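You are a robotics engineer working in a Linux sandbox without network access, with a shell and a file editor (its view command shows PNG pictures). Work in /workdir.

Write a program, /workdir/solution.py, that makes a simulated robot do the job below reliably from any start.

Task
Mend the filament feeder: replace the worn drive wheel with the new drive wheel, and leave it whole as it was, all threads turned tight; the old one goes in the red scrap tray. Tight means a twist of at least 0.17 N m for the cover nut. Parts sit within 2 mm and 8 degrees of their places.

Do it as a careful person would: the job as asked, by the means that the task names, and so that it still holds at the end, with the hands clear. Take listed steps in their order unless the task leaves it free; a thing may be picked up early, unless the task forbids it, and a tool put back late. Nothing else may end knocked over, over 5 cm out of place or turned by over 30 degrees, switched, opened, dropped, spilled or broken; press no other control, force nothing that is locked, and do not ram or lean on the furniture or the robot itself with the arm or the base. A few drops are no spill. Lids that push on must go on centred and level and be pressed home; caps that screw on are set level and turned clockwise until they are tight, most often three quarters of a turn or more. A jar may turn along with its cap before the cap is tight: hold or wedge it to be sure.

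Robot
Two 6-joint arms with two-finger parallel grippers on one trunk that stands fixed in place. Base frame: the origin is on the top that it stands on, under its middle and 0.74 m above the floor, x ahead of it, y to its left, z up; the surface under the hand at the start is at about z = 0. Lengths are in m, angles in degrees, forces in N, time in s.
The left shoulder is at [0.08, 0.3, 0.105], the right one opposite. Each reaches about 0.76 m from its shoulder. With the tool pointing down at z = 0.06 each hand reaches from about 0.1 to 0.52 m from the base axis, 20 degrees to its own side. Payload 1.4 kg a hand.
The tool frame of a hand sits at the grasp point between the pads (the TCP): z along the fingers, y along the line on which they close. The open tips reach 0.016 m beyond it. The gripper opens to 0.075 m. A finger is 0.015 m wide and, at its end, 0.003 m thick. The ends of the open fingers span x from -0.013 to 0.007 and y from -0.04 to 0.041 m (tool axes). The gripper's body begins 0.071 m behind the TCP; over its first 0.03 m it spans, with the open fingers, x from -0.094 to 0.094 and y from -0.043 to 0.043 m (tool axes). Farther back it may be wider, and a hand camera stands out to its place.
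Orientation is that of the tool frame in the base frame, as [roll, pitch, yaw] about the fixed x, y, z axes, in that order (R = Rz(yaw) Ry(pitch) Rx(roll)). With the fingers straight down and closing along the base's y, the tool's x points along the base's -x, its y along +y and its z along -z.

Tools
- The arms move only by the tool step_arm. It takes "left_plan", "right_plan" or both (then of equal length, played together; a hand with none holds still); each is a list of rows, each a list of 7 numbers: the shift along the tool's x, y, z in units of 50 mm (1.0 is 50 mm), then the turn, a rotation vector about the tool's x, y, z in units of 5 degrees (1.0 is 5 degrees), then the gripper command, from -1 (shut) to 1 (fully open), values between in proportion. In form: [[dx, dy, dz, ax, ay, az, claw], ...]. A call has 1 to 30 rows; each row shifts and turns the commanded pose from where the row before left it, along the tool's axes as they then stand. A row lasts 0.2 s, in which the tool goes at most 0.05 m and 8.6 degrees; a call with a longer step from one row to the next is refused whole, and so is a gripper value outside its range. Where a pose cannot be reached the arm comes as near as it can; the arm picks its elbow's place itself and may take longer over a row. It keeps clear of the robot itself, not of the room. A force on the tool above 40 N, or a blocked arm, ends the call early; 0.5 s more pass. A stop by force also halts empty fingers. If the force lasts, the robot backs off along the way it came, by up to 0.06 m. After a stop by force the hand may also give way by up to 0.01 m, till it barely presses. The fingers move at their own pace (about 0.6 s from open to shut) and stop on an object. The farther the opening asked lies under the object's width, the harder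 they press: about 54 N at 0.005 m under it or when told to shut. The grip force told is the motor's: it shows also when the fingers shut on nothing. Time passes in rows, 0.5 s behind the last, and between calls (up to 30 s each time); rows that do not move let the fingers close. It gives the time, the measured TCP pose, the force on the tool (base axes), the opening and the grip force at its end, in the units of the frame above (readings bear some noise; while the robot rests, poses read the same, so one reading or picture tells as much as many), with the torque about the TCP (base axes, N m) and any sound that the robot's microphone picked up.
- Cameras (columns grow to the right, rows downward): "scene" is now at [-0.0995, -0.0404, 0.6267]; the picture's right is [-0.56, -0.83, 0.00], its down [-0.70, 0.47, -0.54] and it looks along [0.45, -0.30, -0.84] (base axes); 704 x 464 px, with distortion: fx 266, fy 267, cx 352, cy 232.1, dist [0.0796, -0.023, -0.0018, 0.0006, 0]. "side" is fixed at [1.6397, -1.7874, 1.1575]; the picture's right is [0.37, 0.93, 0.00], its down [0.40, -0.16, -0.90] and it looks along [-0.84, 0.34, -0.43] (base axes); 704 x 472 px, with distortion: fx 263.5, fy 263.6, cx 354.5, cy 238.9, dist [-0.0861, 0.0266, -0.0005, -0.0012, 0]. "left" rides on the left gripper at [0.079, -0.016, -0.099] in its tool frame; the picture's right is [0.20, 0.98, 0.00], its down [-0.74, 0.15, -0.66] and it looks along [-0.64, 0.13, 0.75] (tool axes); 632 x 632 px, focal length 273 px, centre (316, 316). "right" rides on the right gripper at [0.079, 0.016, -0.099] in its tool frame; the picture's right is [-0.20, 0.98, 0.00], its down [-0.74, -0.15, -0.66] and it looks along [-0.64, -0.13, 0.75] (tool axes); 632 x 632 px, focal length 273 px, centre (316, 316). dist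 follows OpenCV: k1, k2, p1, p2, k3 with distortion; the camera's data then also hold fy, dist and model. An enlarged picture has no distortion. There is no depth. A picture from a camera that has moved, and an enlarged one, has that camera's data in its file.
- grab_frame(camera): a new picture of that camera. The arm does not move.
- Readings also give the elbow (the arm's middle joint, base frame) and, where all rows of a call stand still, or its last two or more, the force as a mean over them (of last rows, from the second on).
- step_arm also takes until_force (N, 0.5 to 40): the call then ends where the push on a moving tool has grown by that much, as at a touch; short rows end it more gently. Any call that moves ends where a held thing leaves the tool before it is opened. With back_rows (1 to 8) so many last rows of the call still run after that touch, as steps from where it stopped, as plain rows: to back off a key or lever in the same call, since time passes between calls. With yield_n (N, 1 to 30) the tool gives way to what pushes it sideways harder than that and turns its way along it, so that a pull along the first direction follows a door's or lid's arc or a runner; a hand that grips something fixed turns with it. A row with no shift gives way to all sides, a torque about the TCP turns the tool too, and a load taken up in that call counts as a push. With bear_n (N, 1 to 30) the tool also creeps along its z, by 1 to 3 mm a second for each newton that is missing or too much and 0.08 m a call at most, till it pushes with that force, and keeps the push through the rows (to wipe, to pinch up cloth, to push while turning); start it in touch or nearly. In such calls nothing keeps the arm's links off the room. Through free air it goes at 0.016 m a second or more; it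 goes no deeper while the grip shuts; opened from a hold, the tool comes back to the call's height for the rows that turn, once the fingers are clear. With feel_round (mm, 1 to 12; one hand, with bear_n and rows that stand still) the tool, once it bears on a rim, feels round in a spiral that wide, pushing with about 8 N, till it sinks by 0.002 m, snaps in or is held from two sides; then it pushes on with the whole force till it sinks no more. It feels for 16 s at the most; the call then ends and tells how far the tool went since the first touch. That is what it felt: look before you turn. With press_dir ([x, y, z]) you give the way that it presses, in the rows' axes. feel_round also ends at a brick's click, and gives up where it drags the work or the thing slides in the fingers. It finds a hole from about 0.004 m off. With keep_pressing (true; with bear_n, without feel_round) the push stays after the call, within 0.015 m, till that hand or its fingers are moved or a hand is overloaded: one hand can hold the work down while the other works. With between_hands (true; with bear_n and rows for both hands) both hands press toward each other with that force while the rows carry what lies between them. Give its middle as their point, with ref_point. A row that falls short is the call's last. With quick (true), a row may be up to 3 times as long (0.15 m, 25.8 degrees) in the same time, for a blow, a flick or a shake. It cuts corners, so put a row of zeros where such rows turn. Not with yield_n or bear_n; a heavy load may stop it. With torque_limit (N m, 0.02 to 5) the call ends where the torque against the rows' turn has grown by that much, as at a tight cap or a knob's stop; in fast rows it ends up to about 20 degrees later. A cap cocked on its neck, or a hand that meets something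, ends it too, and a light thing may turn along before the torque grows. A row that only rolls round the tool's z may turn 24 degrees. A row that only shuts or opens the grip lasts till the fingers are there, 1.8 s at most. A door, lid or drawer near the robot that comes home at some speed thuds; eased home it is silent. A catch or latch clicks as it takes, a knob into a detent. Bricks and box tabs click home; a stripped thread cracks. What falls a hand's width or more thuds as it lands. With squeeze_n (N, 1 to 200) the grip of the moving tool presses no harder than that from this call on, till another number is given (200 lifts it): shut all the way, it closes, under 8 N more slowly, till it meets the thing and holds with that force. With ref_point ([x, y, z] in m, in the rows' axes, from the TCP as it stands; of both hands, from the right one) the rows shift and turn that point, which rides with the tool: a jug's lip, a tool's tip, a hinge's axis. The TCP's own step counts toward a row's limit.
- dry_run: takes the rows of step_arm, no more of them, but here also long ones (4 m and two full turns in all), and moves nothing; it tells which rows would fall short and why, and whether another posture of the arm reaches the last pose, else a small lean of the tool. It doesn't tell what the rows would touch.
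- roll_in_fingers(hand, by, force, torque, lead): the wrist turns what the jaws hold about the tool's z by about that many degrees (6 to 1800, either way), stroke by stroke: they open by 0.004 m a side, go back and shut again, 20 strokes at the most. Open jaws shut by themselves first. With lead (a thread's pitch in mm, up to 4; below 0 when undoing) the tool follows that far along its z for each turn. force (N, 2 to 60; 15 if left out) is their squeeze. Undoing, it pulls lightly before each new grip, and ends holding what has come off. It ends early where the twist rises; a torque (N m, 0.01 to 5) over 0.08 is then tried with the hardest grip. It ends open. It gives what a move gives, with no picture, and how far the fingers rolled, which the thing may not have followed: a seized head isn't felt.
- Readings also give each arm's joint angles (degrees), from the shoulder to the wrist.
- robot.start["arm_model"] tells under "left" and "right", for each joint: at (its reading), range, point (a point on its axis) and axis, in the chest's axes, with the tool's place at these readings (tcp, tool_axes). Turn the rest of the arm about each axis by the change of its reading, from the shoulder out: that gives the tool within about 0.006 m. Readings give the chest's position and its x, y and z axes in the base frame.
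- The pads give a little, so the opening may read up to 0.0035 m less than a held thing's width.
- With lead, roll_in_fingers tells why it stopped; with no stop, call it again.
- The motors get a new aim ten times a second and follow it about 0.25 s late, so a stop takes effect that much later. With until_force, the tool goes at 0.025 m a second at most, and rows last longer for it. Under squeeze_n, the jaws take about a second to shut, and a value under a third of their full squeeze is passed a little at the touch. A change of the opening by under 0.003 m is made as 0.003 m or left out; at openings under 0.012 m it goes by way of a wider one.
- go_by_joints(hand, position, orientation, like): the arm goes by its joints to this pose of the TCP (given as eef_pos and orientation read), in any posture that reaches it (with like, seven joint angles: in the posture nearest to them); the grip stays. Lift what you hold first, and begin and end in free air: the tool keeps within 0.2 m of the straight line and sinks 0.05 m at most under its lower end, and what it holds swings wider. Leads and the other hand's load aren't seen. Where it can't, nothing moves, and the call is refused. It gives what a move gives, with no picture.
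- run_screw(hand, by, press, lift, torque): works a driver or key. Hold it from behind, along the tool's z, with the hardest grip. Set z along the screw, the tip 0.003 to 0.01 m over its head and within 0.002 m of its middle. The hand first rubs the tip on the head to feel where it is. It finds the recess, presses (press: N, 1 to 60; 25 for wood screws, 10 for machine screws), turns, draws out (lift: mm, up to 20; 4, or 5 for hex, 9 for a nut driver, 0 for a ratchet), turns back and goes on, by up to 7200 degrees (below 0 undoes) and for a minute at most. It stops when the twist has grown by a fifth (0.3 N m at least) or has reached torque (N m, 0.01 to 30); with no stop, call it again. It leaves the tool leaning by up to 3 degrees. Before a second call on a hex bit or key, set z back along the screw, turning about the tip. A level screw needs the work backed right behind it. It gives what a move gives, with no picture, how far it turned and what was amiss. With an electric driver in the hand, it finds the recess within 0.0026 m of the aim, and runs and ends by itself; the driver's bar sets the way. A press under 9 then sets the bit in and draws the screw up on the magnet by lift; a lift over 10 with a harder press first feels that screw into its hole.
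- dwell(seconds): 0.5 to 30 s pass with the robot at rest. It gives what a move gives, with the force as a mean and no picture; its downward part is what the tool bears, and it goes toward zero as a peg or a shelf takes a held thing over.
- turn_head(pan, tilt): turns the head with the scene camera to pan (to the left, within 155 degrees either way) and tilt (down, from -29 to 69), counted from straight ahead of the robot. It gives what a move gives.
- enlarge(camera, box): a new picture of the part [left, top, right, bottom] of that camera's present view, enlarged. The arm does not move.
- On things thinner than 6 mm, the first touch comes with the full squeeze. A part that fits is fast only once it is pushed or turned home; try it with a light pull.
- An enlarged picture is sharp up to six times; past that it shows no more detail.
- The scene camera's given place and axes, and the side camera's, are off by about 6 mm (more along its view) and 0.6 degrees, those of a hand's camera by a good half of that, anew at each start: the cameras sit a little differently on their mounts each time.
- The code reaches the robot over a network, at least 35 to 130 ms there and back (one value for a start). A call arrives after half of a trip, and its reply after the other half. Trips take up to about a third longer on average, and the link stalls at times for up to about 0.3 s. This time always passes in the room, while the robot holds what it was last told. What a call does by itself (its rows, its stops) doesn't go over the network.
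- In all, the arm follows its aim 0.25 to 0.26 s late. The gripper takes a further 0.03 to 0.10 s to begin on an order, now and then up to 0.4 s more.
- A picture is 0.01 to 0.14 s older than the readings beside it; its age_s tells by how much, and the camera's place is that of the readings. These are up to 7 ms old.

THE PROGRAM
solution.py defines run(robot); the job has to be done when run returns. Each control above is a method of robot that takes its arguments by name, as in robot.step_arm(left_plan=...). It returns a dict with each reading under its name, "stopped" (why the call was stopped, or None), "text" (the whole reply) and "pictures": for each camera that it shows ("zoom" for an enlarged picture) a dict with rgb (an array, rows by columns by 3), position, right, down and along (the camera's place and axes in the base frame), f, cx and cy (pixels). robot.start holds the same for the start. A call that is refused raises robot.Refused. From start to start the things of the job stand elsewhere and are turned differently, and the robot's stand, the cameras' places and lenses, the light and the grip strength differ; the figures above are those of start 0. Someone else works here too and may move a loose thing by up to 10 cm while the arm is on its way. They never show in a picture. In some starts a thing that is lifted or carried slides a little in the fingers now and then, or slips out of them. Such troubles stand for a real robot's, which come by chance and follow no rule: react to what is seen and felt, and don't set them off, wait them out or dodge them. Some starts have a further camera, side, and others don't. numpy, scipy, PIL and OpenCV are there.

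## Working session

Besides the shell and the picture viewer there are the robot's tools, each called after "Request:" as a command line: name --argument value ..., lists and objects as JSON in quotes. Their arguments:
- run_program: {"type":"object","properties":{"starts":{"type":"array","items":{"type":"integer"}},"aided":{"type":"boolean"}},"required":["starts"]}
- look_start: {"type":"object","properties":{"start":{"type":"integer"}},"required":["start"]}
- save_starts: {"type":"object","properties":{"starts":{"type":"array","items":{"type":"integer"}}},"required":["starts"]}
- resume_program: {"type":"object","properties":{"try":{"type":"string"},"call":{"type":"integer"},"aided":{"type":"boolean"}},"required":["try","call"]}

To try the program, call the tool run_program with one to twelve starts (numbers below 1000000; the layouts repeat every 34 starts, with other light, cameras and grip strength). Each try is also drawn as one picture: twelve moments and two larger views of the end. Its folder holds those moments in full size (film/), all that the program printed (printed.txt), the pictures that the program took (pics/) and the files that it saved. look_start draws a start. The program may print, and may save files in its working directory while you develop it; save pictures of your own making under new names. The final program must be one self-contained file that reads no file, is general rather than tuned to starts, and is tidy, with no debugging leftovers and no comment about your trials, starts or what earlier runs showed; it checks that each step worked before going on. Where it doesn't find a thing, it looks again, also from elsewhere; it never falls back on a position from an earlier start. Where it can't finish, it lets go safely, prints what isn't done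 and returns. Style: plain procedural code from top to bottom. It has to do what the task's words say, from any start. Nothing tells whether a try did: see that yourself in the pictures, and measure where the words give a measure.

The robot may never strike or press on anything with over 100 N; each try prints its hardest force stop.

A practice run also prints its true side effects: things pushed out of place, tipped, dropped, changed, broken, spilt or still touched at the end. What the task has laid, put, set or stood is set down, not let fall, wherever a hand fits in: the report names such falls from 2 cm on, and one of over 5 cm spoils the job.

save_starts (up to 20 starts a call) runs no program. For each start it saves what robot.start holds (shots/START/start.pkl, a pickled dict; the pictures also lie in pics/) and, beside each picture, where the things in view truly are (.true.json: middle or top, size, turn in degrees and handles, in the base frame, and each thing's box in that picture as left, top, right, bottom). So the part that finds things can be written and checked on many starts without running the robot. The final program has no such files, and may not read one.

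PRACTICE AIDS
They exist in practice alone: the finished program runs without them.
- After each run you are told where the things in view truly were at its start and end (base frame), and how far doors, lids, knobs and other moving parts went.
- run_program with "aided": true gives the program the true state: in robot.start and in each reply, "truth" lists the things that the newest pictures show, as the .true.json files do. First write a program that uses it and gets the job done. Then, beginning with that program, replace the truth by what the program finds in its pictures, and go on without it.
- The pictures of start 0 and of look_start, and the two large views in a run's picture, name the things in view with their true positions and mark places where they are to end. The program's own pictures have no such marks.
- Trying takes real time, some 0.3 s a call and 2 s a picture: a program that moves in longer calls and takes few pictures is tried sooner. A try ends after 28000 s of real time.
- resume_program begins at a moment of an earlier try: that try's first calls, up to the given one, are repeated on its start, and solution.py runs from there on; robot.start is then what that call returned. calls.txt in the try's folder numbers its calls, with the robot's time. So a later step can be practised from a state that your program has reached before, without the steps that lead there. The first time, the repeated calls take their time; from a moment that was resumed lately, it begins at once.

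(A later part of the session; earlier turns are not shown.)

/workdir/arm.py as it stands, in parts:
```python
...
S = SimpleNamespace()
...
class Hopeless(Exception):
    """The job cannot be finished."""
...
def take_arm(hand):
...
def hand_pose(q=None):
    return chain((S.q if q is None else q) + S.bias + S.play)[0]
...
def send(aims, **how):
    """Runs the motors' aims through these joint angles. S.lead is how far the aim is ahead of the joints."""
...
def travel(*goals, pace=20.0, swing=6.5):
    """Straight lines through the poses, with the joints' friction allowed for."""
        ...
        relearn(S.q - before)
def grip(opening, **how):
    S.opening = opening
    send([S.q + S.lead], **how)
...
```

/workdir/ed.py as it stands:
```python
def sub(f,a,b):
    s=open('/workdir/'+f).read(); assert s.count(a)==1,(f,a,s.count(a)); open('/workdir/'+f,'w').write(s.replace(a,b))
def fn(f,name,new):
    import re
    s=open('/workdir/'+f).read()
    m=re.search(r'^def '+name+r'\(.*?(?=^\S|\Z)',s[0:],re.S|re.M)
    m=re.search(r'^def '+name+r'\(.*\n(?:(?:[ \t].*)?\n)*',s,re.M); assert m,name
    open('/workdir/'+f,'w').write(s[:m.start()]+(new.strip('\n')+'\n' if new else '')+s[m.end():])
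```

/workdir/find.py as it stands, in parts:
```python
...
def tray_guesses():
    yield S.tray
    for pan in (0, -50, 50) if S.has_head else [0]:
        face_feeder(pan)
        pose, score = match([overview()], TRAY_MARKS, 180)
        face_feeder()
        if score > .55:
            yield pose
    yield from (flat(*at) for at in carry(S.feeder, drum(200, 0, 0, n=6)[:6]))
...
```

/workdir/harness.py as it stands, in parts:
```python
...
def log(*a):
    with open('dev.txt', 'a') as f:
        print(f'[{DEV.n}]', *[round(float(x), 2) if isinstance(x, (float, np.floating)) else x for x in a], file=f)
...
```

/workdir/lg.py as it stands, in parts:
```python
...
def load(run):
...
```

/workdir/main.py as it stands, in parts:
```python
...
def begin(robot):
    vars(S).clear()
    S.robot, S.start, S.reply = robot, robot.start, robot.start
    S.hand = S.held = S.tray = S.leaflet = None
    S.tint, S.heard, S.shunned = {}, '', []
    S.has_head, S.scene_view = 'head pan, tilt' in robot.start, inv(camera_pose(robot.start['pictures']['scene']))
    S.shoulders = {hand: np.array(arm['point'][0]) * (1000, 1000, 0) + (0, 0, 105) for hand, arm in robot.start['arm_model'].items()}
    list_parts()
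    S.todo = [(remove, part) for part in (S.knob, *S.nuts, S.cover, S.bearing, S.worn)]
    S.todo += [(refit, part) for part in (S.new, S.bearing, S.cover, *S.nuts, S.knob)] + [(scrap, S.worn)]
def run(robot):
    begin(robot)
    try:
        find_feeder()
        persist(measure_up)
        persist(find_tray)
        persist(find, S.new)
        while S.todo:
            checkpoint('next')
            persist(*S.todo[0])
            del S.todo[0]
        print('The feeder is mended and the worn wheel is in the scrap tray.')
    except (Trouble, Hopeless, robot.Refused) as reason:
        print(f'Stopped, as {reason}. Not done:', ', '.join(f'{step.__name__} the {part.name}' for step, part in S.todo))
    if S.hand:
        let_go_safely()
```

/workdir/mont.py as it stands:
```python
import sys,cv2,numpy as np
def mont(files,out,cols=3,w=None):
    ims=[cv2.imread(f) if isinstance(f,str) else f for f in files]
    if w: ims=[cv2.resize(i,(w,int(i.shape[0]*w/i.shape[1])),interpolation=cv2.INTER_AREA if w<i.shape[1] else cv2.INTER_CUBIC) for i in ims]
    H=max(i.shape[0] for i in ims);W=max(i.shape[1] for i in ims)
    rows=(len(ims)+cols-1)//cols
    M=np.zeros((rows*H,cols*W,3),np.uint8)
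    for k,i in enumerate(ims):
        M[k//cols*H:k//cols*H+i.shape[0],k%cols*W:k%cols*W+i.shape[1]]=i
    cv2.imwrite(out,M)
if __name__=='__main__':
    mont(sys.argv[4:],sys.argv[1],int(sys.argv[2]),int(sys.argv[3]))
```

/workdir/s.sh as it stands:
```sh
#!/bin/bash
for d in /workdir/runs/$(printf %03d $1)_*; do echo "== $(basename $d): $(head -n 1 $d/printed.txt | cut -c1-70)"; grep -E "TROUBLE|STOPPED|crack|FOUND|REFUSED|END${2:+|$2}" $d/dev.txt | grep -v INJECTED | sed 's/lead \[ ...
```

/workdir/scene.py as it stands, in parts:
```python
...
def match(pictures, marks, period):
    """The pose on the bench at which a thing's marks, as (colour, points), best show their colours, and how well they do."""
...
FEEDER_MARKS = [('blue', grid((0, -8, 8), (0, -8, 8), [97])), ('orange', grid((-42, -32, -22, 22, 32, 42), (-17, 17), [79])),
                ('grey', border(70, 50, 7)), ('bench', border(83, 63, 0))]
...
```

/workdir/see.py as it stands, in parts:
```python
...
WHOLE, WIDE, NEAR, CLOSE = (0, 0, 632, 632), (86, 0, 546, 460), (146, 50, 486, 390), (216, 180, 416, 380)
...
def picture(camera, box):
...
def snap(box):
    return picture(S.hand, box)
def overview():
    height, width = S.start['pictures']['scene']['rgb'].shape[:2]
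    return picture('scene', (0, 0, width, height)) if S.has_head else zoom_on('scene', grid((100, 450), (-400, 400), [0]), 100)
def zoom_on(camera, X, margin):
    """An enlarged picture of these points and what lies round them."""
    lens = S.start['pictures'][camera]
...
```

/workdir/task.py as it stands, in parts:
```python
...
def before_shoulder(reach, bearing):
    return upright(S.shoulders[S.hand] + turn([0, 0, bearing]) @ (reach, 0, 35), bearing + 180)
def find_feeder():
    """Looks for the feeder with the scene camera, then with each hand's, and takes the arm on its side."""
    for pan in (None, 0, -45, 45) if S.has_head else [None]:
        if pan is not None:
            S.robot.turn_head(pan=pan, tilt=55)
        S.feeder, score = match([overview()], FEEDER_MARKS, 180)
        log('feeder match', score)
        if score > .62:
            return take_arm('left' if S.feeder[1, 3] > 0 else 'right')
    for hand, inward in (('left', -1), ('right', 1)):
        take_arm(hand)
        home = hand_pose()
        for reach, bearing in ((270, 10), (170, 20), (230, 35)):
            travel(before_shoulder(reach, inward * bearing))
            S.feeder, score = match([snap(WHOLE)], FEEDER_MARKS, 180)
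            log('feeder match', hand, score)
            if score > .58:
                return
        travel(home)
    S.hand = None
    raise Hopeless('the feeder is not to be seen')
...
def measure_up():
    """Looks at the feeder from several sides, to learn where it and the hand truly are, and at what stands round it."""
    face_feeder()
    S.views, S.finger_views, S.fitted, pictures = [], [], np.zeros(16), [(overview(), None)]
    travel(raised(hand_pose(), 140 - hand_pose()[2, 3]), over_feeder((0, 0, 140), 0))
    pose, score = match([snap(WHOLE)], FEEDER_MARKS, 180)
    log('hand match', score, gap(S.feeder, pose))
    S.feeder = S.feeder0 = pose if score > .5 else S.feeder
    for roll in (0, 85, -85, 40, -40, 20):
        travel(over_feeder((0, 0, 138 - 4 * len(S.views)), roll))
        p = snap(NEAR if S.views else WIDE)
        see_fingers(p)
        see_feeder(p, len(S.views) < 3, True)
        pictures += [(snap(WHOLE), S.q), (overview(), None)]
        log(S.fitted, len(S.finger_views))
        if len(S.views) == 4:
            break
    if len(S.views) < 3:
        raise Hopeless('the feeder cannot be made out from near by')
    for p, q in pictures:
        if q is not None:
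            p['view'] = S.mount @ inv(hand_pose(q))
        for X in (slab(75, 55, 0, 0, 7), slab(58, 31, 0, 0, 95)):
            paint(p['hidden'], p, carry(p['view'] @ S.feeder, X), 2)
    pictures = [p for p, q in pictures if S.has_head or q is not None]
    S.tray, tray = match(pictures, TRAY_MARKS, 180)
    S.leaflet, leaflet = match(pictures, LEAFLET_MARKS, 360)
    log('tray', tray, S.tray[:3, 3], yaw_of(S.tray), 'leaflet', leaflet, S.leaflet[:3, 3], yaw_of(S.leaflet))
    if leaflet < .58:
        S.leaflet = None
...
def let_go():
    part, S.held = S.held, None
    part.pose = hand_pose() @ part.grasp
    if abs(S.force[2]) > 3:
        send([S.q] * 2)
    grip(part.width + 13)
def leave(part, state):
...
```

Request:
run_program --starts '[80,81,82,83,84,85,86,87,88,89,90,93]'

```text
start 80: the program ran to its end; ended at 1471 s after 670 calls; force stops 0; side effects: none; picture: runs/041_start80/film.png
truly, at the start (base frame, m): new drive wheel middle [0.167, -0.193, 0.009], turned -29.0 degrees; feeder cover middle [0.278, -0.126, 0.074], turned -36.0 degrees; cover nut middle [0.241, -0.098, 0.085], turned -36.0 degrees; cover nut middle [0.316, -0.153, 0.085], turned -36.0 degrees; feed knob middle [0.278, -0.126, 0.089], turned -36.0 degrees; red scrap tray top [0.371, -0.311, 0.003], turned 176.0 degrees; red scrap tray middle [0.371, -0.311, 0.015], turned 176.0 degrees; leaflet middle [0.348, 0.029, 0.133], turned -27.0 degrees; masking tape middle [0.08, 0.484, 0.013], turned -36.0 degrees
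truly, at the end (base frame, m): feeder cover middle [0.278, -0.126, 0.074], turned -36.0 degrees; cover nut middle [0.241, -0.098, 0.085], turned 100.0 degrees; cover nut middle [0.316, -0.153, 0.085], turned -30.0 degrees; feed knob middle [0.278, -0.126, 0.089], turned -36.0 degrees; worn drive wheel middle [0.369, -0.311, 0.013], turned -5.0 degrees; red scrap tray top [0.371, -0.311, 0.003], turned 176.0 degrees; leaflet middle [0.348, 0.029, 0.133], turned -27.0 degrees; red scrap tray middle [0.371, -0.311, 0.015], turned 176.0 degrees; masking tape middle [0.08, 0.484, 0.013], turned -36.0 degrees
The feeder is mended and the worn wheel is in the scrap tray.

start 81: the program ran to its end; ended at 1487 s after 668 calls; force stops 0; side effects: none; picture: runs/041_start81/film.png
truly, at the start (base frame, m): new drive wheel middle [0.204, 0.205, 0.009], turned 60.0 degrees; feeder cover middle [0.33, 0.242, 0.074], turned -122.0 degrees; cover nut middle [0.354, 0.281, 0.085], turned -122.0 degrees; cover nut middle [0.305, 0.203, 0.085], turned -122.0 degrees; feed knob middle [0.33, 0.242, 0.089], turned -122.0 degrees; red scrap tray top [0.304, 0.065, 0.003], turned -107.0 degrees; notepad middle [0.377, -0.342, 0.004], turned -34.0 degrees; red scrap tray middle [0.304, 0.065, 0.015], turned -107.0 degrees; leaflet middle [0.555, 0.067, 0.133], turned -121.0 degrees; pen pot middle [0.229, -0.626, 0.049], turned -122.0 degrees
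truly, at the end (base frame, m): feeder cover middle [0.329, 0.242, 0.074], turned -122.0 degrees; cover nut middle [0.354, 0.281, 0.085], turned -173.0 degrees; cover nut middle [0.305, 0.203, 0.085], turned -7.0 degrees; feed knob middle [0.33, 0.242, 0.089], turned -122.0 degrees; worn drive wheel middle [0.304, 0.068, 0.013], turned 75.0 degrees; red scrap tray top [0.304, 0.065, 0.003], turned -107.0 degrees; notepad middle [0.377, -0.342, 0.004], turned -34.0 degrees; pen pot middle [0.229, -0.626, 0.049], turned -122.0 degrees; red scrap tray middle [0.304, 0.065, 0.015], turned -107.0 degrees; leaflet middle [0.555, 0.067, 0.133], turned -121.0 degrees
The feeder is mended and the worn wheel is in the scrap tray.

start 82: the program ran to its end; ended at 1530 s after 669 calls; force stops 0; side effects: none; picture: runs/041_start82/film.png
truly, at the start (base frame, m): new drive wheel middle [0.21, 0.195, 0.009], turned 121.0 degrees; feeder cover middle [0.298, 0.182, 0.074], turned -122.0 degrees; cover nut middle [0.323, 0.221, 0.085], turned -122.0 degrees; cover nut middle [0.274, 0.143, 0.085], turned -122.0 degrees; feed knob middle [0.298, 0.182, 0.089], turned -122.0 degrees; red scrap tray top [0.273, -0.004, 0.003], turned -129.0 degrees; notepad middle [0.347, -0.402, 0.004], turned -34.0 degrees; leaflet middle [0.531, 0.008, 0.133], turned -125.0 degrees; red scrap tray middle [0.273, -0.004, 0.015], turned -129.0 degrees; pen pot middle [0.199, -0.687, 0.049], turned -122.0 degrees
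truly, at the end (base frame, m): feeder cover middle [0.298, 0.182, 0.074], turned -122.0 degrees; cover nut middle [0.323, 0.221, 0.085], turned -57.0 degrees; cover nut middle [0.274, 0.143, 0.085], turned -14.0 degrees; feed knob middle [0.298, 0.182, 0.089], turned -122.0 degrees; worn drive wheel middle [0.278, -0.003, 0.013], turned 134.0 degrees; red scrap tray top [0.273, -0.004, 0.003], turned -129.0 degrees; notepad middle [0.347, -0.402, 0.004], turned -34.0 degrees; leaflet middle [0.531, 0.008, 0.133], turned -125.0 degrees; red scrap tray middle [0.273, -0.004, 0.015], turned -129.0 degrees
The feeder is mended and the worn wheel is in the scrap tray.

start 83: the program ran to its end; ended at 1450 s after 684 calls; force stops 0; side effects: none; picture: runs/041_start83/film.png
truly, at the start (base frame, m): new drive wheel middle [0.2, 0.348, 0.009], turned 16.0 degrees; feeder cover middle [0.32, 0.213, 0.074], turned -130.0 degrees; cover nut middle [0.349, 0.248, 0.085], turned -130.0 degrees; cover nut middle [0.291, 0.177, 0.085], turned -130.0 degrees; feed knob middle [0.32, 0.213, 0.089], turned -130.0 degrees; red scrap tray top [0.198, 0.068, 0.003], turned -98.0 degrees; notepad middle [0.29, -0.372, 0.004], turned -42.0 degrees; leaflet middle [0.62, 0.098, 0.133], turned -116.0 degrees; red scrap tray middle [0.198, 0.068, 0.015], turned -98.0 degrees
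truly, at the end (base frame, m): new drive wheel middle [0.32, 0.213, 0.051], turned -10.0 degrees; feeder cover middle [0.319, 0.213, 0.074], turned -130.0 degrees; cover nut middle [0.349, 0.248, 0.085], turned 132.0 degrees; cover nut middle [0.291, 0.177, 0.085], turned 168.0 degrees; feed knob middle [0.32, 0.213, 0.089], turned -130.0 degrees; worn drive wheel middle [0.198, 0.065, 0.013], turned 82.0 degrees; red scrap tray top [0.198, 0.068, 0.003], turned -98.0 degrees; notepad middle [0.29, -0.372, 0.004], turned -42.0 degrees; red scrap tray middle [0.198, 0.068, 0.015], turned -98.0 degrees; leaflet middle [0.62, 0.098, 0.133], turned -116.0 degrees
The feeder is mended and the worn wheel is in the scrap tray.

start 84: the program ran to its end; ended at 1504 s after 680 calls; force stops 0; side effects: none; picture: runs/041_start84/film.png
truly, at the start (base frame, m): new drive wheel middle [0.302, -0.331, 0.009], turned -23.0 degrees; feeder cover middle [0.313, -0.225, 0.074], turned -51.0 degrees; cover nut middle [0.284, -0.189, 0.085], turned -51.0 degrees; cover nut middle [0.342, -0.261, 0.085], turned -51.0 degrees; feed knob middle [0.313, -0.225, 0.089], turned -51.0 degrees; red scrap tray top [0.495, -0.311, 0.003], turned -40.0 degrees; red scrap tray middle [0.495, -0.311, 0.015], turned -40.0 degrees; masking tape middle [0.277, 0.415, 0.013], turned -51.0 degrees; leaflet middle [0.522, -0.019, 0.133], turned -46.0 degrees
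truly, at the end (base frame, m): feeder cover middle [0.312, -0.225, 0.074], turned -51.0 degrees; cover nut middle [0.284, -0.189, 0.085], turned 50.0 degrees; cover nut middle [0.342, -0.261, 0.085], turned 15.0 degrees; feed knob middle [0.313, -0.225, 0.089], turned -51.0 degrees; worn drive wheel middle [0.495, -0.315, 0.013], turned -40.0 degrees; red scrap tray top [0.495, -0.311, 0.003], turned -40.0 degrees; masking tape middle [0.277, 0.415, 0.013], turned -51.0 degrees; leaflet middle [0.522, -0.019, 0.133], turned -46.0 degrees; red scrap tray middle [0.495, -0.311, 0.015], turned -40.0 degrees
The feeder is mended and the worn wheel is in the scrap tray.

start 85: the program ran to its end; ended at 30 s after 41 calls; force stops 0; side effects: none; picture: runs/041_start85/film.png
truly, at the start (base frame, m): new drive wheel middle [0.342, -0.368, 0.009], turned -70.0 degrees; feeder cover middle [0.304, -0.242, 0.074], turned -51.0 degrees; cover nut middle [0.333, -0.278, 0.085], turned -51.0 degrees; feed knob middle [0.304, -0.242, 0.089], turned -51.0 degrees; red scrap tray top [0.481, -0.425, 0.003], turned -66.0 degrees; red scrap tray middle [0.481, -0.425, 0.015], turned -66.0 degrees; masking tape middle [0.267, 0.398, 0.013], turned -51.0 degrees; leaflet middle [0.537, -0.037, 0.133], turned -53.0 degrees
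truly, at the end (base frame, m): new drive wheel middle [0.342, -0.368, 0.009], turned -70.0 degrees; feeder cover middle [0.304, -0.242, 0.074], turned -51.0 degrees; cover nut middle [0.333, -0.278, 0.085], turned -51.0 degrees; feed knob middle [0.304, -0.242, 0.089], turned -51.0 degrees; red scrap tray top [0.481, -0.425, 0.003], turned -66.0 degrees; red scrap tray middle [0.481, -0.425, 0.015], turned -66.0 degrees; leaflet middle [0.537, -0.037, 0.133], turned -53.0 degrees
Stopped, as the hand could not get where it was sent. Not done: remove the feed knob, remove the cover nut, remove the cover nut, remove the cover, remove the bearing, remove the worn wheel, refit the new wheel, refit the bearing, refit the cover, refit the cover nut, refit the cover nut, refit the feed knob, scrap the worn wheel
While drawing back: the hand could not get where it was sent.
While drawing back: the hand could not get where it was sent.
While drawing back: the hand could not get where it was sent.

start 86: the program ran to its end; ended at 1416 s after 662 calls; force stops 0; side effects: none; picture: runs/041_start86/film.png
truly, at the start (base frame, m): new drive wheel middle [0.287, -0.148, 0.009], turned -36.0 degrees; feeder cover middle [0.337, -0.239, 0.074], turned -48.0 degrees; cover nut middle [0.306, -0.205, 0.085], turned -48.0 degrees; cover nut middle [0.368, -0.273, 0.085], turned -48.0 degrees; feed knob middle [0.337, -0.239, 0.089], turned -48.0 degrees; red scrap tray top [0.295, -0.403, 0.003], turned -115.0 degrees; masking tape middle [0.265, 0.398, 0.013], turned -48.0 degrees; red scrap tray middle [0.295, -0.403, 0.015], turned -115.0 degrees; leaflet middle [0.517, -0.031, 0.133], turned -59.0 degrees
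truly, at the end (base frame, m): new drive wheel middle [0.337, -0.239, 0.051], turned 136.0 degrees; feeder cover middle [0.337, -0.24, 0.074], turned -48.0 degrees; cover nut middle [0.306, -0.205, 0.085], turned 63.0 degrees; cover nut middle [0.368, -0.273, 0.085], turned 65.0 degrees; feed knob middle [0.337, -0.239, 0.089], turned -48.0 degrees; worn drive wheel middle [0.293, -0.404, 0.013], turned 65.0 degrees; red scrap tray top [0.295, -0.403, 0.003], turned -115.0 degrees; masking tape middle [0.265, 0.398, 0.013], turned -48.0 degrees; red scrap tray middle [0.295, -0.403, 0.015], turned -115.0 degrees; leaflet middle [0.517, -0.031, 0.133], turned -59.0 degrees
The feeder is mended and the worn wheel is in the scrap tray.

start 87: the program ran to its end; ended at 1472 s after 682 calls; force stops 0; side effects: none; picture: runs/041_start87/film.png
truly, at the start (base frame, m): new drive wheel middle [0.234, -0.292, 0.009], turned 111.0 degrees; feeder cover middle [0.315, -0.223, 0.074], turned -47.0 degrees; cover nut middle [0.284, -0.189, 0.085], turned -47.0 degrees; cover nut middle [0.346, -0.256, 0.085], turned -47.0 degrees; feed knob middle [0.315, -0.223, 0.089], turned -47.0 degrees; red scrap tray top [0.52, -0.38, 0.003], turned -44.0 degrees; red scrap tray middle [0.52, -0.38, 0.015], turned -44.0 degrees; masking tape middle [0.237, 0.414, 0.013], turned -47.0 degrees; leaflet middle [0.494, -0.029, 0.133], turned -48.0 degrees
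truly, at the end (base frame, m): new drive wheel middle [0.315, -0.223, 0.051], turned 74.0 degrees; feeder cover middle [0.314, -0.222, 0.074], turned -47.0 degrees; cover nut middle [0.284, -0.189, 0.085], turned 118.0 degrees; cover nut middle [0.346, -0.256, 0.085], turned -15.0 degrees; feed knob middle [0.315, -0.223, 0.089], turned -47.0 degrees; worn drive wheel middle [0.506, -0.37, 0.013], turned -45.0 degrees; red scrap tray top [0.52, -0.38, 0.003], turned -44.0 degrees; masking tape middle [0.237, 0.414, 0.013], turned -47.0 degrees; leaflet middle [0.494, -0.029, 0.133], turned -48.0 degrees; red scrap tray middle [0.52, -0.38, 0.015], turned -44.0 degrees
The feeder is mended and the worn wheel is in the scrap tray.

start 88: the program ran to its end; ended at 1478 s after 687 calls; force stops 0; side effects: none; picture: runs/041_start88/film.png
truly, at the start (base frame, m): new drive wheel middle [0.234, -0.211, 0.009], turned 52.0 degrees; feeder cover middle [0.373, -0.256, 0.074], turned -37.0 degrees; cover nut middle [0.336, -0.228, 0.085], turned -37.0 degrees; cover nut middle [0.41, -0.283, 0.085], turned -37.0 degrees; feed knob middle [0.373, -0.256, 0.089], turned -37.0 degrees; red scrap tray top [0.549, -0.318, 0.003], turned -36.0 degrees; red scrap tray middle [0.549, -0.318, 0.015], turned -36.0 degrees; masking tape middle [0.178, 0.355, 0.013], turned -37.0 degrees; leaflet middle [0.368, -0.031, 0.133], turned -39.0 degrees
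truly, at the end (base frame, m): new drive wheel middle [0.373, -0.256, 0.051], turned -31.0 degrees; ball bearing middle [0.373, -0.255, 0.065], turned -52.0 degrees; feeder cover middle [0.372, -0.256, 0.074], turned -37.0 degrees; cover nut middle [0.336, -0.228, 0.085], turned -107.0 degrees; cover nut middle [0.41, -0.283, 0.085], turned 21.0 degrees; feed knob middle [0.373, -0.256, 0.089], turned -36.0 degrees; worn drive wheel middle [0.549, -0.321, 0.013], turned -116.0 degrees; red scrap tray top [0.549, -0.318, 0.003], turned -36.0 degrees; masking tape middle [0.178, 0.355, 0.013], turned -37.0 degrees; leaflet middle [0.368, -0.031, 0.133], turned -39.0 degrees; red scrap tray middle [0.549, -0.318, 0.015], turned -36.0 degrees
The feeder is mended and the worn wheel is in the scrap tray.

start 89: the program ran to its end; ended at 1403 s after 642 calls; force stops 0; side effects: none; picture: runs/041_start89/film.png
truly, at the start (base frame, m): new drive wheel middle [0.279, 0.108, 0.009], turned -6.0 degrees; feeder cover middle [0.318, 0.206, 0.074], turned -126.0 degrees; cover nut middle [0.345, 0.243, 0.085], turned -126.0 degrees; cover nut middle [0.291, 0.168, 0.085], turned -126.0 degrees; feed knob middle [0.318, 0.206, 0.089], turned -126.0 degrees; red scrap tray top [0.198, -0.013, 0.003], turned 176.0 degrees; notepad middle [0.328, -0.38, 0.004], turned -38.0 degrees; leaflet middle [0.559, 0.083, 0.133], turned -126.0 degrees; red scrap tray middle [0.198, -0.013, 0.015], turned 176.0 degrees
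truly, at the end (base frame, m): feeder cover middle [0.317, 0.206, 0.074], turned -126.0 degrees; cover nut middle [0.345, 0.243, 0.085], turned -12.0 degrees; cover nut middle [0.291, 0.168, 0.085], turned 177.0 degrees; feed knob middle [0.318, 0.206, 0.089], turned -126.0 degrees; worn drive wheel middle [0.201, -0.012, 0.013], turned 175.0 degrees; red scrap tray top [0.198, -0.013, 0.003], turned 176.0 degrees; notepad middle [0.328, -0.38, 0.004], turned -38.0 degrees; red scrap tray middle [0.198, -0.013, 0.015], turned 176.0 degrees; leaflet middle [0.559, 0.083, 0.133], turned -126.0 degrees
The feeder is mended and the worn wheel is in the scrap tray.

start 90: the program ran to its end; ended at 1511 s after 682 calls; force stops 0; side effects: none; picture: runs/041_start90/film.png
truly, at the start (base frame, m): new drive wheel middle [0.19, -0.087, 0.009], turned -57.0 degrees; feeder cover middle [0.278, -0.105, 0.074], turned -10.0 degrees; cover nut middle [0.233, -0.096, 0.085], turned -10.0 degrees; cover nut middle [0.324, -0.113, 0.085], turned -10.0 degrees; feed knob middle [0.278, -0.105, 0.089], turned -10.0 degrees; red scrap tray top [0.461, -0.135, 0.003], turned 24.0 degrees; leaflet middle [0.403, 0.147, 0.133], turned -4.0 degrees; red scrap tray middle [0.461, -0.135, 0.015], turned 24.0 degrees
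truly, at the end (base frame, m): feeder cover middle [0.278, -0.105, 0.074], turned -11.0 degrees; cover nut middle [0.233, -0.096, 0.085], turned 135.0 degrees; cover nut middle [0.324, -0.113, 0.085], turned 77.0 degrees; feed knob middle [0.278, -0.105, 0.089], turned -10.0 degrees; worn drive wheel middle [0.459, -0.135, 0.013], turned 24.0 degrees; red scrap tray top [0.462, -0.135, 0.003], turned 24.0 degrees; leaflet middle [0.403, 0.147, 0.133], turned -4.0 degrees; red scrap tray middle [0.462, -0.135, 0.015], turned 24.0 degrees
The feeder is mended and the worn wheel is in the scrap tray.

start 93: the program ran to its end; ended at 1645 s after 769 calls; force stops 0; side effects: none; picture: runs/041_start93/film.png
truly, at the start (base frame, m): new drive wheel middle [0.086, 0.061, 0.009], turned 37.0 degrees; feeder cover middle [0.168, 0.206, 0.074], turned -100.0 degrees; cover nut middle [0.176, 0.251, 0.085], turned -100.0 degrees; cover nut middle [0.16, 0.161, 0.085], turned -100.0 degrees; feed knob middle [0.168, 0.206, 0.089], turned -100.0 degrees; red scrap tray top [0.208, 0.034, 0.003], turned -76.0 degrees; notepad middle [0.432, -0.317, 0.004], turned -12.0 degrees; leaflet middle [0.492, 0.27, 0.133], turned -109.0 degrees; red scrap tray middle [0.208, 0.034, 0.015], turned -76.0 degrees; pen pot middle [0.402, -0.637, 0.049], turned -100.0 degrees
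truly, at the end (base frame, m): feeder cover middle [0.168, 0.206, 0.074], turned -100.0 degrees; cover nut middle [0.176, 0.251, 0.085], turned 120.0 degrees; cover nut middle [0.16, 0.161, 0.085], turned -72.0 degrees; feed knob middle [0.168, 0.206, 0.089], turned -99.0 degrees; worn drive wheel middle [0.211, 0.032, 0.013], turned -75.0 degrees; red scrap tray top [0.208, 0.034, 0.003], turned -76.0 degrees; notepad middle [0.432, -0.317, 0.004], turned -12.0 degrees; leaflet middle [0.492, 0.27, 0.133], turned -109.0 degrees; pen pot middle [0.402, -0.637, 0.049], turned -100.0 degrees; red scrap tray middle [0.208, 0.034, 0.015], turned -76.0 degrees
The feeder is mended and the worn wheel is in the scrap tray.
```

```bash
cd /workdir && head -30 runs/041_start85/dev.txt | cut -c1-330; ./s.sh 41 "TEXT" 190 | grep -v "heard: pop\|heard: snap" | awk '/^==/{p=($2 !~ /start85/)} p' | grep -v "FOUND new wheel"; python3 - <<'EOF'
import pickle
s=pickle.load(open('/workdir/runs/041_start85/start.pkl','rb'))
for k in s:
    if k not in ('pictures','arm_model','text'): print(k,s[k])
print(s['arm_model']['right']['range'])
EOF
```

```text
[1] feeder match 0.6
[3] feeder match left 0.5
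[5] feeder match left 0.53
[7] feeder match left 0.6
[10] hand match 0.67 [ 16. -40.   0.   0.   0.   9.]
[12] feeder 0.99 230 [11.46  0.6   5.27  0.61  0.14 -1.59] play [-0.  0. -0. -0.  0. -0.]
[14] [-0.19  0.65 -0.05 -0.42  0.68 -0.06  2.53  0.8  -5.99 -0.02 -0.09 -0.05  8.47 -3.24 -0.01 -0.96] 1
[16] feeder 0.99 152 [-0.94 -7.68 -2.24 -0.12  0.07  0.33] play [ 0.3  -0.04 -0.03 -0.06  0.03  0.05]
[18] [-0.21  0.62 -0.   -0.63 -0.3  -1.15  2.63  0.37 -5.86 -0.17 -0.13 -0.13  7.84 -4.5  -0.01 -2.32] 2
[19] TEXT step_arm ['left hand out of reach, approached as far as the arm can: row 2 (row 2: the arm would meet the other arm; short by 0.015 m and 3.0 degrees)']
[20] REFUSED go_by_joints it found no way there; nothing moved
[20] TROUBLE the hand could not get where it was sent
[20] CHECKPOINT trouble
[22] TEXT step_arm ['left hand out of reach, approached as far as the arm can: row 1 (row 1: the arm would meet the other arm; short by 0.006 m and 1.0 degrees)']
[23] REFUSED go_by_joints it found no way there; nothing moved
[23] TROUBLE the hand could not get where it was sent
[23] CHECKPOINT trouble
[25] TEXT step_arm ['left hand out of reach, approached as far as the arm can: row 1 (row 1: the arm would meet the other arm; short by 0.006 m and 1.0 degrees)']
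[26] REFUSED go_by_joints it found no way there; nothing moved
[26] TROUBLE the hand could not get where it was sent
[26] CHECKPOINT trouble
[28] TEXT step_arm ['left hand out of reach, approached as far as the arm can: row 1 (row 1: the arm would meet the other arm; short by 0.007 m and 1.0 degrees)']
[29] REFUSED go_by_joints it found no way there; nothing moved
[29] TROUBLE the hand could not get where it was sent
[29] CHECKPOINT trouble
[31] TEXT step_arm ['left hand out of reach, approached as far as the arm can: row 1 (row 1: the arm would meet the other arm; short by 0.007 m and 1.0 degrees)']
[32] REFUSED go_by_joints it found no way there; nothing moved
[32] TROUBLE the hand could not get where it was sent
[32] CHECKPOINT trouble
[34] TEXT step_arm ['left hand out of reach, approached as far as the arm can: row 1 (row 1: the arm would meet the other arm; short by 0.007 m and 1.0 degrees)']
== 041_start80: The feeder is mended and the worn wheel is in the scrap tray.
[670] END 1471 0
== 041_start81: The feeder is mended and the worn wheel is in the scrap tray.
[128] STOPPED step_arm stopped in row 27 (left hand): the held thing left the tool; 
[128] TEXT step_arm ['heard: thud']
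[128] T cover nut left the fingers [42 95 110] tilt 1
[135] FOUND cover nut [26 91 5] tilt 0
[316] T bearing is not where it was [36 -107 5] tilt 0
[323] FOUND bearing [113 -119 4] tilt 0
[668] END 1487 0
== 041_start82: The feeder is mended and the worn wheel is in the scrap tray.
[276] STOPPED step_arm stopped in row 16 (left hand): the held thing left the tool; 
[276] T bearing left the fingers [121 0 28] tilt 1
[283] FOUND bearing [122 6 3] tilt 0
[669] END 1529 0
== 041_start83: The feeder is mended and the worn wheel is in the scrap tray.
[684] END 1450 0
== 041_start84: The feeder is mended and the worn wheel is in the scrap tray.
[680] END 1504 0
== 041_start86: The feeder is mended and the worn wheel is in the scrap tray.
[662] END 1416 0
== 041_start87: The feeder is mended and the worn wheel is in the scrap tray.
[520] T cover nut is not where it was [131 4 7] tilt 0
[527] FOUND cover nut [124 -78 7] tilt 0
[682] END 1471 0
== 041_start88: The feeder is mended and the worn wheel is in the scrap tray.
[344] T bearing is not where it was [-118 58 5] tilt 0
[350] FOUND bearing [-147 144 4] tilt 0
[687] END 1477 0
== 041_start89: The feeder is mended and the worn wheel is in the scrap tray.
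[642] END 1402 0
== 041_start90: The feeder is mended and the worn wheel is in the scrap tray.
[682] END 1510 0
== 041_start93: The feeder is mended and the worn wheel is in the scrap tray.
[426] STOPPED step_arm stopped in row 5 (left hand): the held thing left the tool; 
[426] T cover left the fingers [179 -88 88] tilt 2
[433] FOUND cover [184 -93 4] tilt 0
[446] STOPPED step_arm stopped in row 8 (left hand): the held thing left the tool; 
[446] T cover left the fingers [177 -98 109] tilt 3
[453] FOUND cover [192 -102 3] tilt 8
[769] END 1645 0
stopped None
time 0.0
left_eef_pos [0.3873, 0.2207, 0.1299]
left_orientation [-179.6, -0.9, 179.8]
left_contact_force [-1.1, 0.7, -0.4]
left_wrist_torque [0.0, 0.02, 0.01]
left_grip_width 0.075
left_gripper_force 0.0
left_joint angles [11.8, 25.2, 0.0, 72.7, 82.9, 89.4, 11.6]
left_elbow [0.1902, 0.2731, 0.3441]
right_eef_pos [0.3976, -0.2948, 0.1221]
right_orientation [179.4, -1.2, 179.7]
right_contact_force [-0.3, -0.9, 0.8]
right_wrist_torque [0.01, 0.03, -0.02]
right_grip_width 0.075
right_gripper_force 0.0
right_joint angles [0.5, 25.9, 0.0, 73.6, 81.7, 89.4, 0.8]
right_elbow [0.1949, -0.2991, 0.3431]
chest position [-0.0001, 0.0001, 0.105]
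chest axes [[1.0, 0.0, 0.0], [0.0, 1.0, 0.0], [0.0, 0.0, 1.0]]
[[-148.0, 173.0], [-88.0, 118.0], [0.0, 0.0], [2.0, 175.0], [-88.0, 88.0], [2.0, 178.0], [-118.0, 118.0]]
```

```bash
cd /workdir/runs/041_start85 && python3 ../../mont.py /workdir/v/a.png 2 600 c001.png c007.png; cd /workdir; grep -h "feeder match\|hand match" runs/0[34]*/dev.txt | awk '{print $2, $4}' | sort | awk '{a[$1]=a[$1]" "$2} END{for(k in a)print k,a[k]}'
```

```text
feeder  0.58 0.6 0.6 0.6 0.64 0.64 0.64 0.69 0.7 0.71 0.72 0.72 0.72 0.72 0.72 0.73 0.73 0.74 0.74 0.75 0.75 0.75 0.75 0.76 0.76 0.76 0.77 0.77 0.77 0.77 0.77 0.78 0.78 0.78 0.78 0.79 0.79 0.79 0.79 0.79 0.79 0.79 0.79 0.8 0.8 0.8 0.8 0.8 0.8 0.8 0.81 0.81 0.81 0.81 0.81 0.81 0.81 0.81 0.82 0.82 0.82 0.82 0.82 0.83 0.83 0.83 0.83 0.83 0.84 0.84 0.85 0.85 0.85 0.86 left left left left left left left left
hand  0.67 0.67 0.68 0.69 0.69 0.69 0.69 0.7 0.7 0.7 0.7 0.7 0.7 0.7 0.7 0.7 0.7 0.71 0.71 0.71 0.71 0.71 0.71 0.71 0.71 0.71 0.71 0.71 0.71 0.71 0.71 0.71 0.71 0.71 0.72 0.72 0.72 0.72 0.72 0.72 0.72 0.73 0.73 0.73 0.73 0.73 0.73 0.73 0.73 0.73 0.74 0.74 0.74 0.74 0.74 0.74 0.74 0.74 0.75 0.75 0.76 0.76 0.76 0.76 0.76 0.76 0.76 0.78 0.78 0.79 0.79 0.79 0.79 0.8
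```

View /workdir/v/a.png

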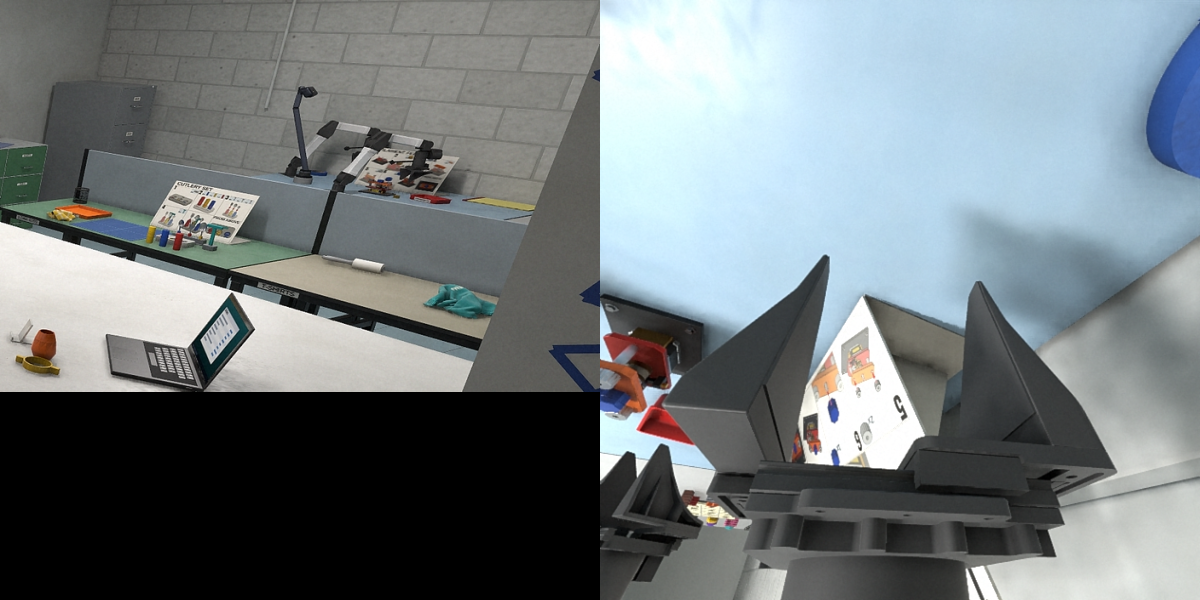

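```bash
cd /workdir && python3 - <<'EOF'
import pickle,glob,numpy as np
np.set_printoptions(precision=2,suppress=True)
seen={}
for f in glob.glob('runs/0[2-4]*/start.pkl')+glob.glob('shots/*/start.pkl'):
    n=int(f.split('/')[1].split('start')[-1])
    if n in seen: continue
    try: s=pickle.load(open(f,'rb'))
    except Exception: continue
    if 'scene' not in s.get('pictures',{}): continue
    seen[n]=1
    if 'head pan, tilt' not in s:
        p=s['pictures']['scene']; print(n,n%34,list(s['pictures']),np.array(p['position']),np.array(p['along']),p['f'],p['rgb'].shape, p.get('model'), np.array(s['left_eef_pos']),np.array(s['right_eef_pos']))
print(len(seen))
from lg import load
print(load('41.85')[0]['kw'],load('41.85')[0]['cam'])
EOF
```

```text
85 17 ['scene', 'right', 'left', 'side'] [-3.33 -6.84  1.25] [-0.32  0.9  -0.29] 230.1 (464, 704, 3) radial [0.39 0.22 0.13] [ 0.4  -0.29  0.12]
161 25 ['scene', 'right', 'left', 'side'] [-0.08 -1.84  1.31] [-0.3   0.81 -0.51] 258.9 (464, 704, 3) radial [0.31 0.29 0.13] [ 0.4  -0.29  0.12]
71 3 ['scene', 'right', 'left', 'side'] [-6.75  2.55  1.15] [ 0.84  0.49 -0.24] 229.9 (464, 704, 3) radial [0.4  0.29 0.12] [ 0.39 -0.22  0.12]
59 25 ['scene', 'right', 'left', 'side'] [-0.11 -1.92  1.22] [-0.28  0.84 -0.46] 253.3 (464, 704, 3) radial [0.31 0.29 0.13] [ 0.4  -0.29  0.12]
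110
{'camera': 'scene', 'box': [533, 153, 663, 283]} {'position': array([-3.33, -6.84,  1.25]), 'right': array([0.94, 0.34, 0.  ]), 'down': array([ 0.1 , -0.27, -0.96]), 'along': array([-0.32,  0.9 , -0.29]), 'f': 854.1, 'cx': -508.6, 'cy': 278.9, 'age_s': 0.056}
```

```bash
cd /workdir && cat > e1.py <<'EOF'
from ed import *
fn('task.py', 'find_feeder', '''
def sightings():
    """Matches of the feeder: by the head's camera, where there is one, and then by each hand's."""
    if S.has_head:
        yield match([overview()], FEEDER_MARKS, 180)
        for pan in (0, -45, 45):
            S.robot.turn_head(pan=pan, tilt=55)
            yield match([overview()], FEEDER_MARKS, 180)
    for hand, inward in (('right', 1), ('left', -1)):
        take_arm(hand)
        home, found = hand_pose(), []
        for reach, bearing in ((270, 10), (170, 20), (230, 35)):
            travel(before_shoulder(reach, inward * bearing))
            found.append(match([snap(WHOLE)], FEEDER_MARKS, 180))
            log('hand sighting', hand, found[-1][1], found[-1][0][:2, 3])
            if found[-1][1] > .66:
                break
        travel(home)
        relax()
        yield max(found, key=lambda m: m[1])
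def find_feeder():
    """Looks for the feeder and takes the arm on its side."""
    best = .56
    for pose, score in sightings():
        log('feeder match', score)
        if score > best:
            S.feeder, best = pose, score
        if best > .62:
            break
    if S.feeder is None:
        raise Hopeless('the feeder is not to be seen')
    take_arm('left' if S.feeder[1, 3] > 0 else 'right')
''')
sub('arm.py', "def grip(opening", '''def relax():
    """Puts the motors' aims where the joints are, so that the hand no longer pushes."""
    send([S.q] * 2)
def grip(opening''')
sub('task.py', "        send([S.q] * 2)\n", "        relax()\n")
sub('main.py', "S.hand = S.held = S.tray", "S.hand = S.held = S.feeder = S.tray")
sub('main.py', "    if S.hand:\n", "    if S.feeder is not None:\n")
fn('see.py', 'overview', '''
def overview():
    height, width = S.start['pictures']['scene']['rgb'].shape[:2]
    return picture('scene', (0, 0, width, height))
''')
sub('task.py', "S.views, S.finger_views, S.fitted, pictures = [], [], np.zeros(16), [(overview(), None)]", "S.views, S.finger_views, S.fitted = [], [], np.zeros(16)\n    pictures = [(overview(), None)] if S.has_head else []")
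sub('task.py', "        pictures += [(snap(WHOLE), S.q), (overview(), None)]\n", "        pictures.append((snap(WHOLE), S.q))\n        if S.has_head:\n            pictures.append((overview(), None))\n")
sub('task.py', "pictures = [p for p, q in pictures if S.has_head or q is not None]", "pictures = [p for p, _ in pictures]")
sub('find.py', "for pan in (0, -50, 50) if S.has_head else [0]:", "for pan in (0, -50, 50) if S.has_head else ():")
EOF
python3 e1.py
cat > exp.py <<'EOF'
old_begin = begin
def begin(robot):
    old_begin(robot)
    S.has_head = False
EOF
./build.sh exp.py
```

```text
(no output)
```

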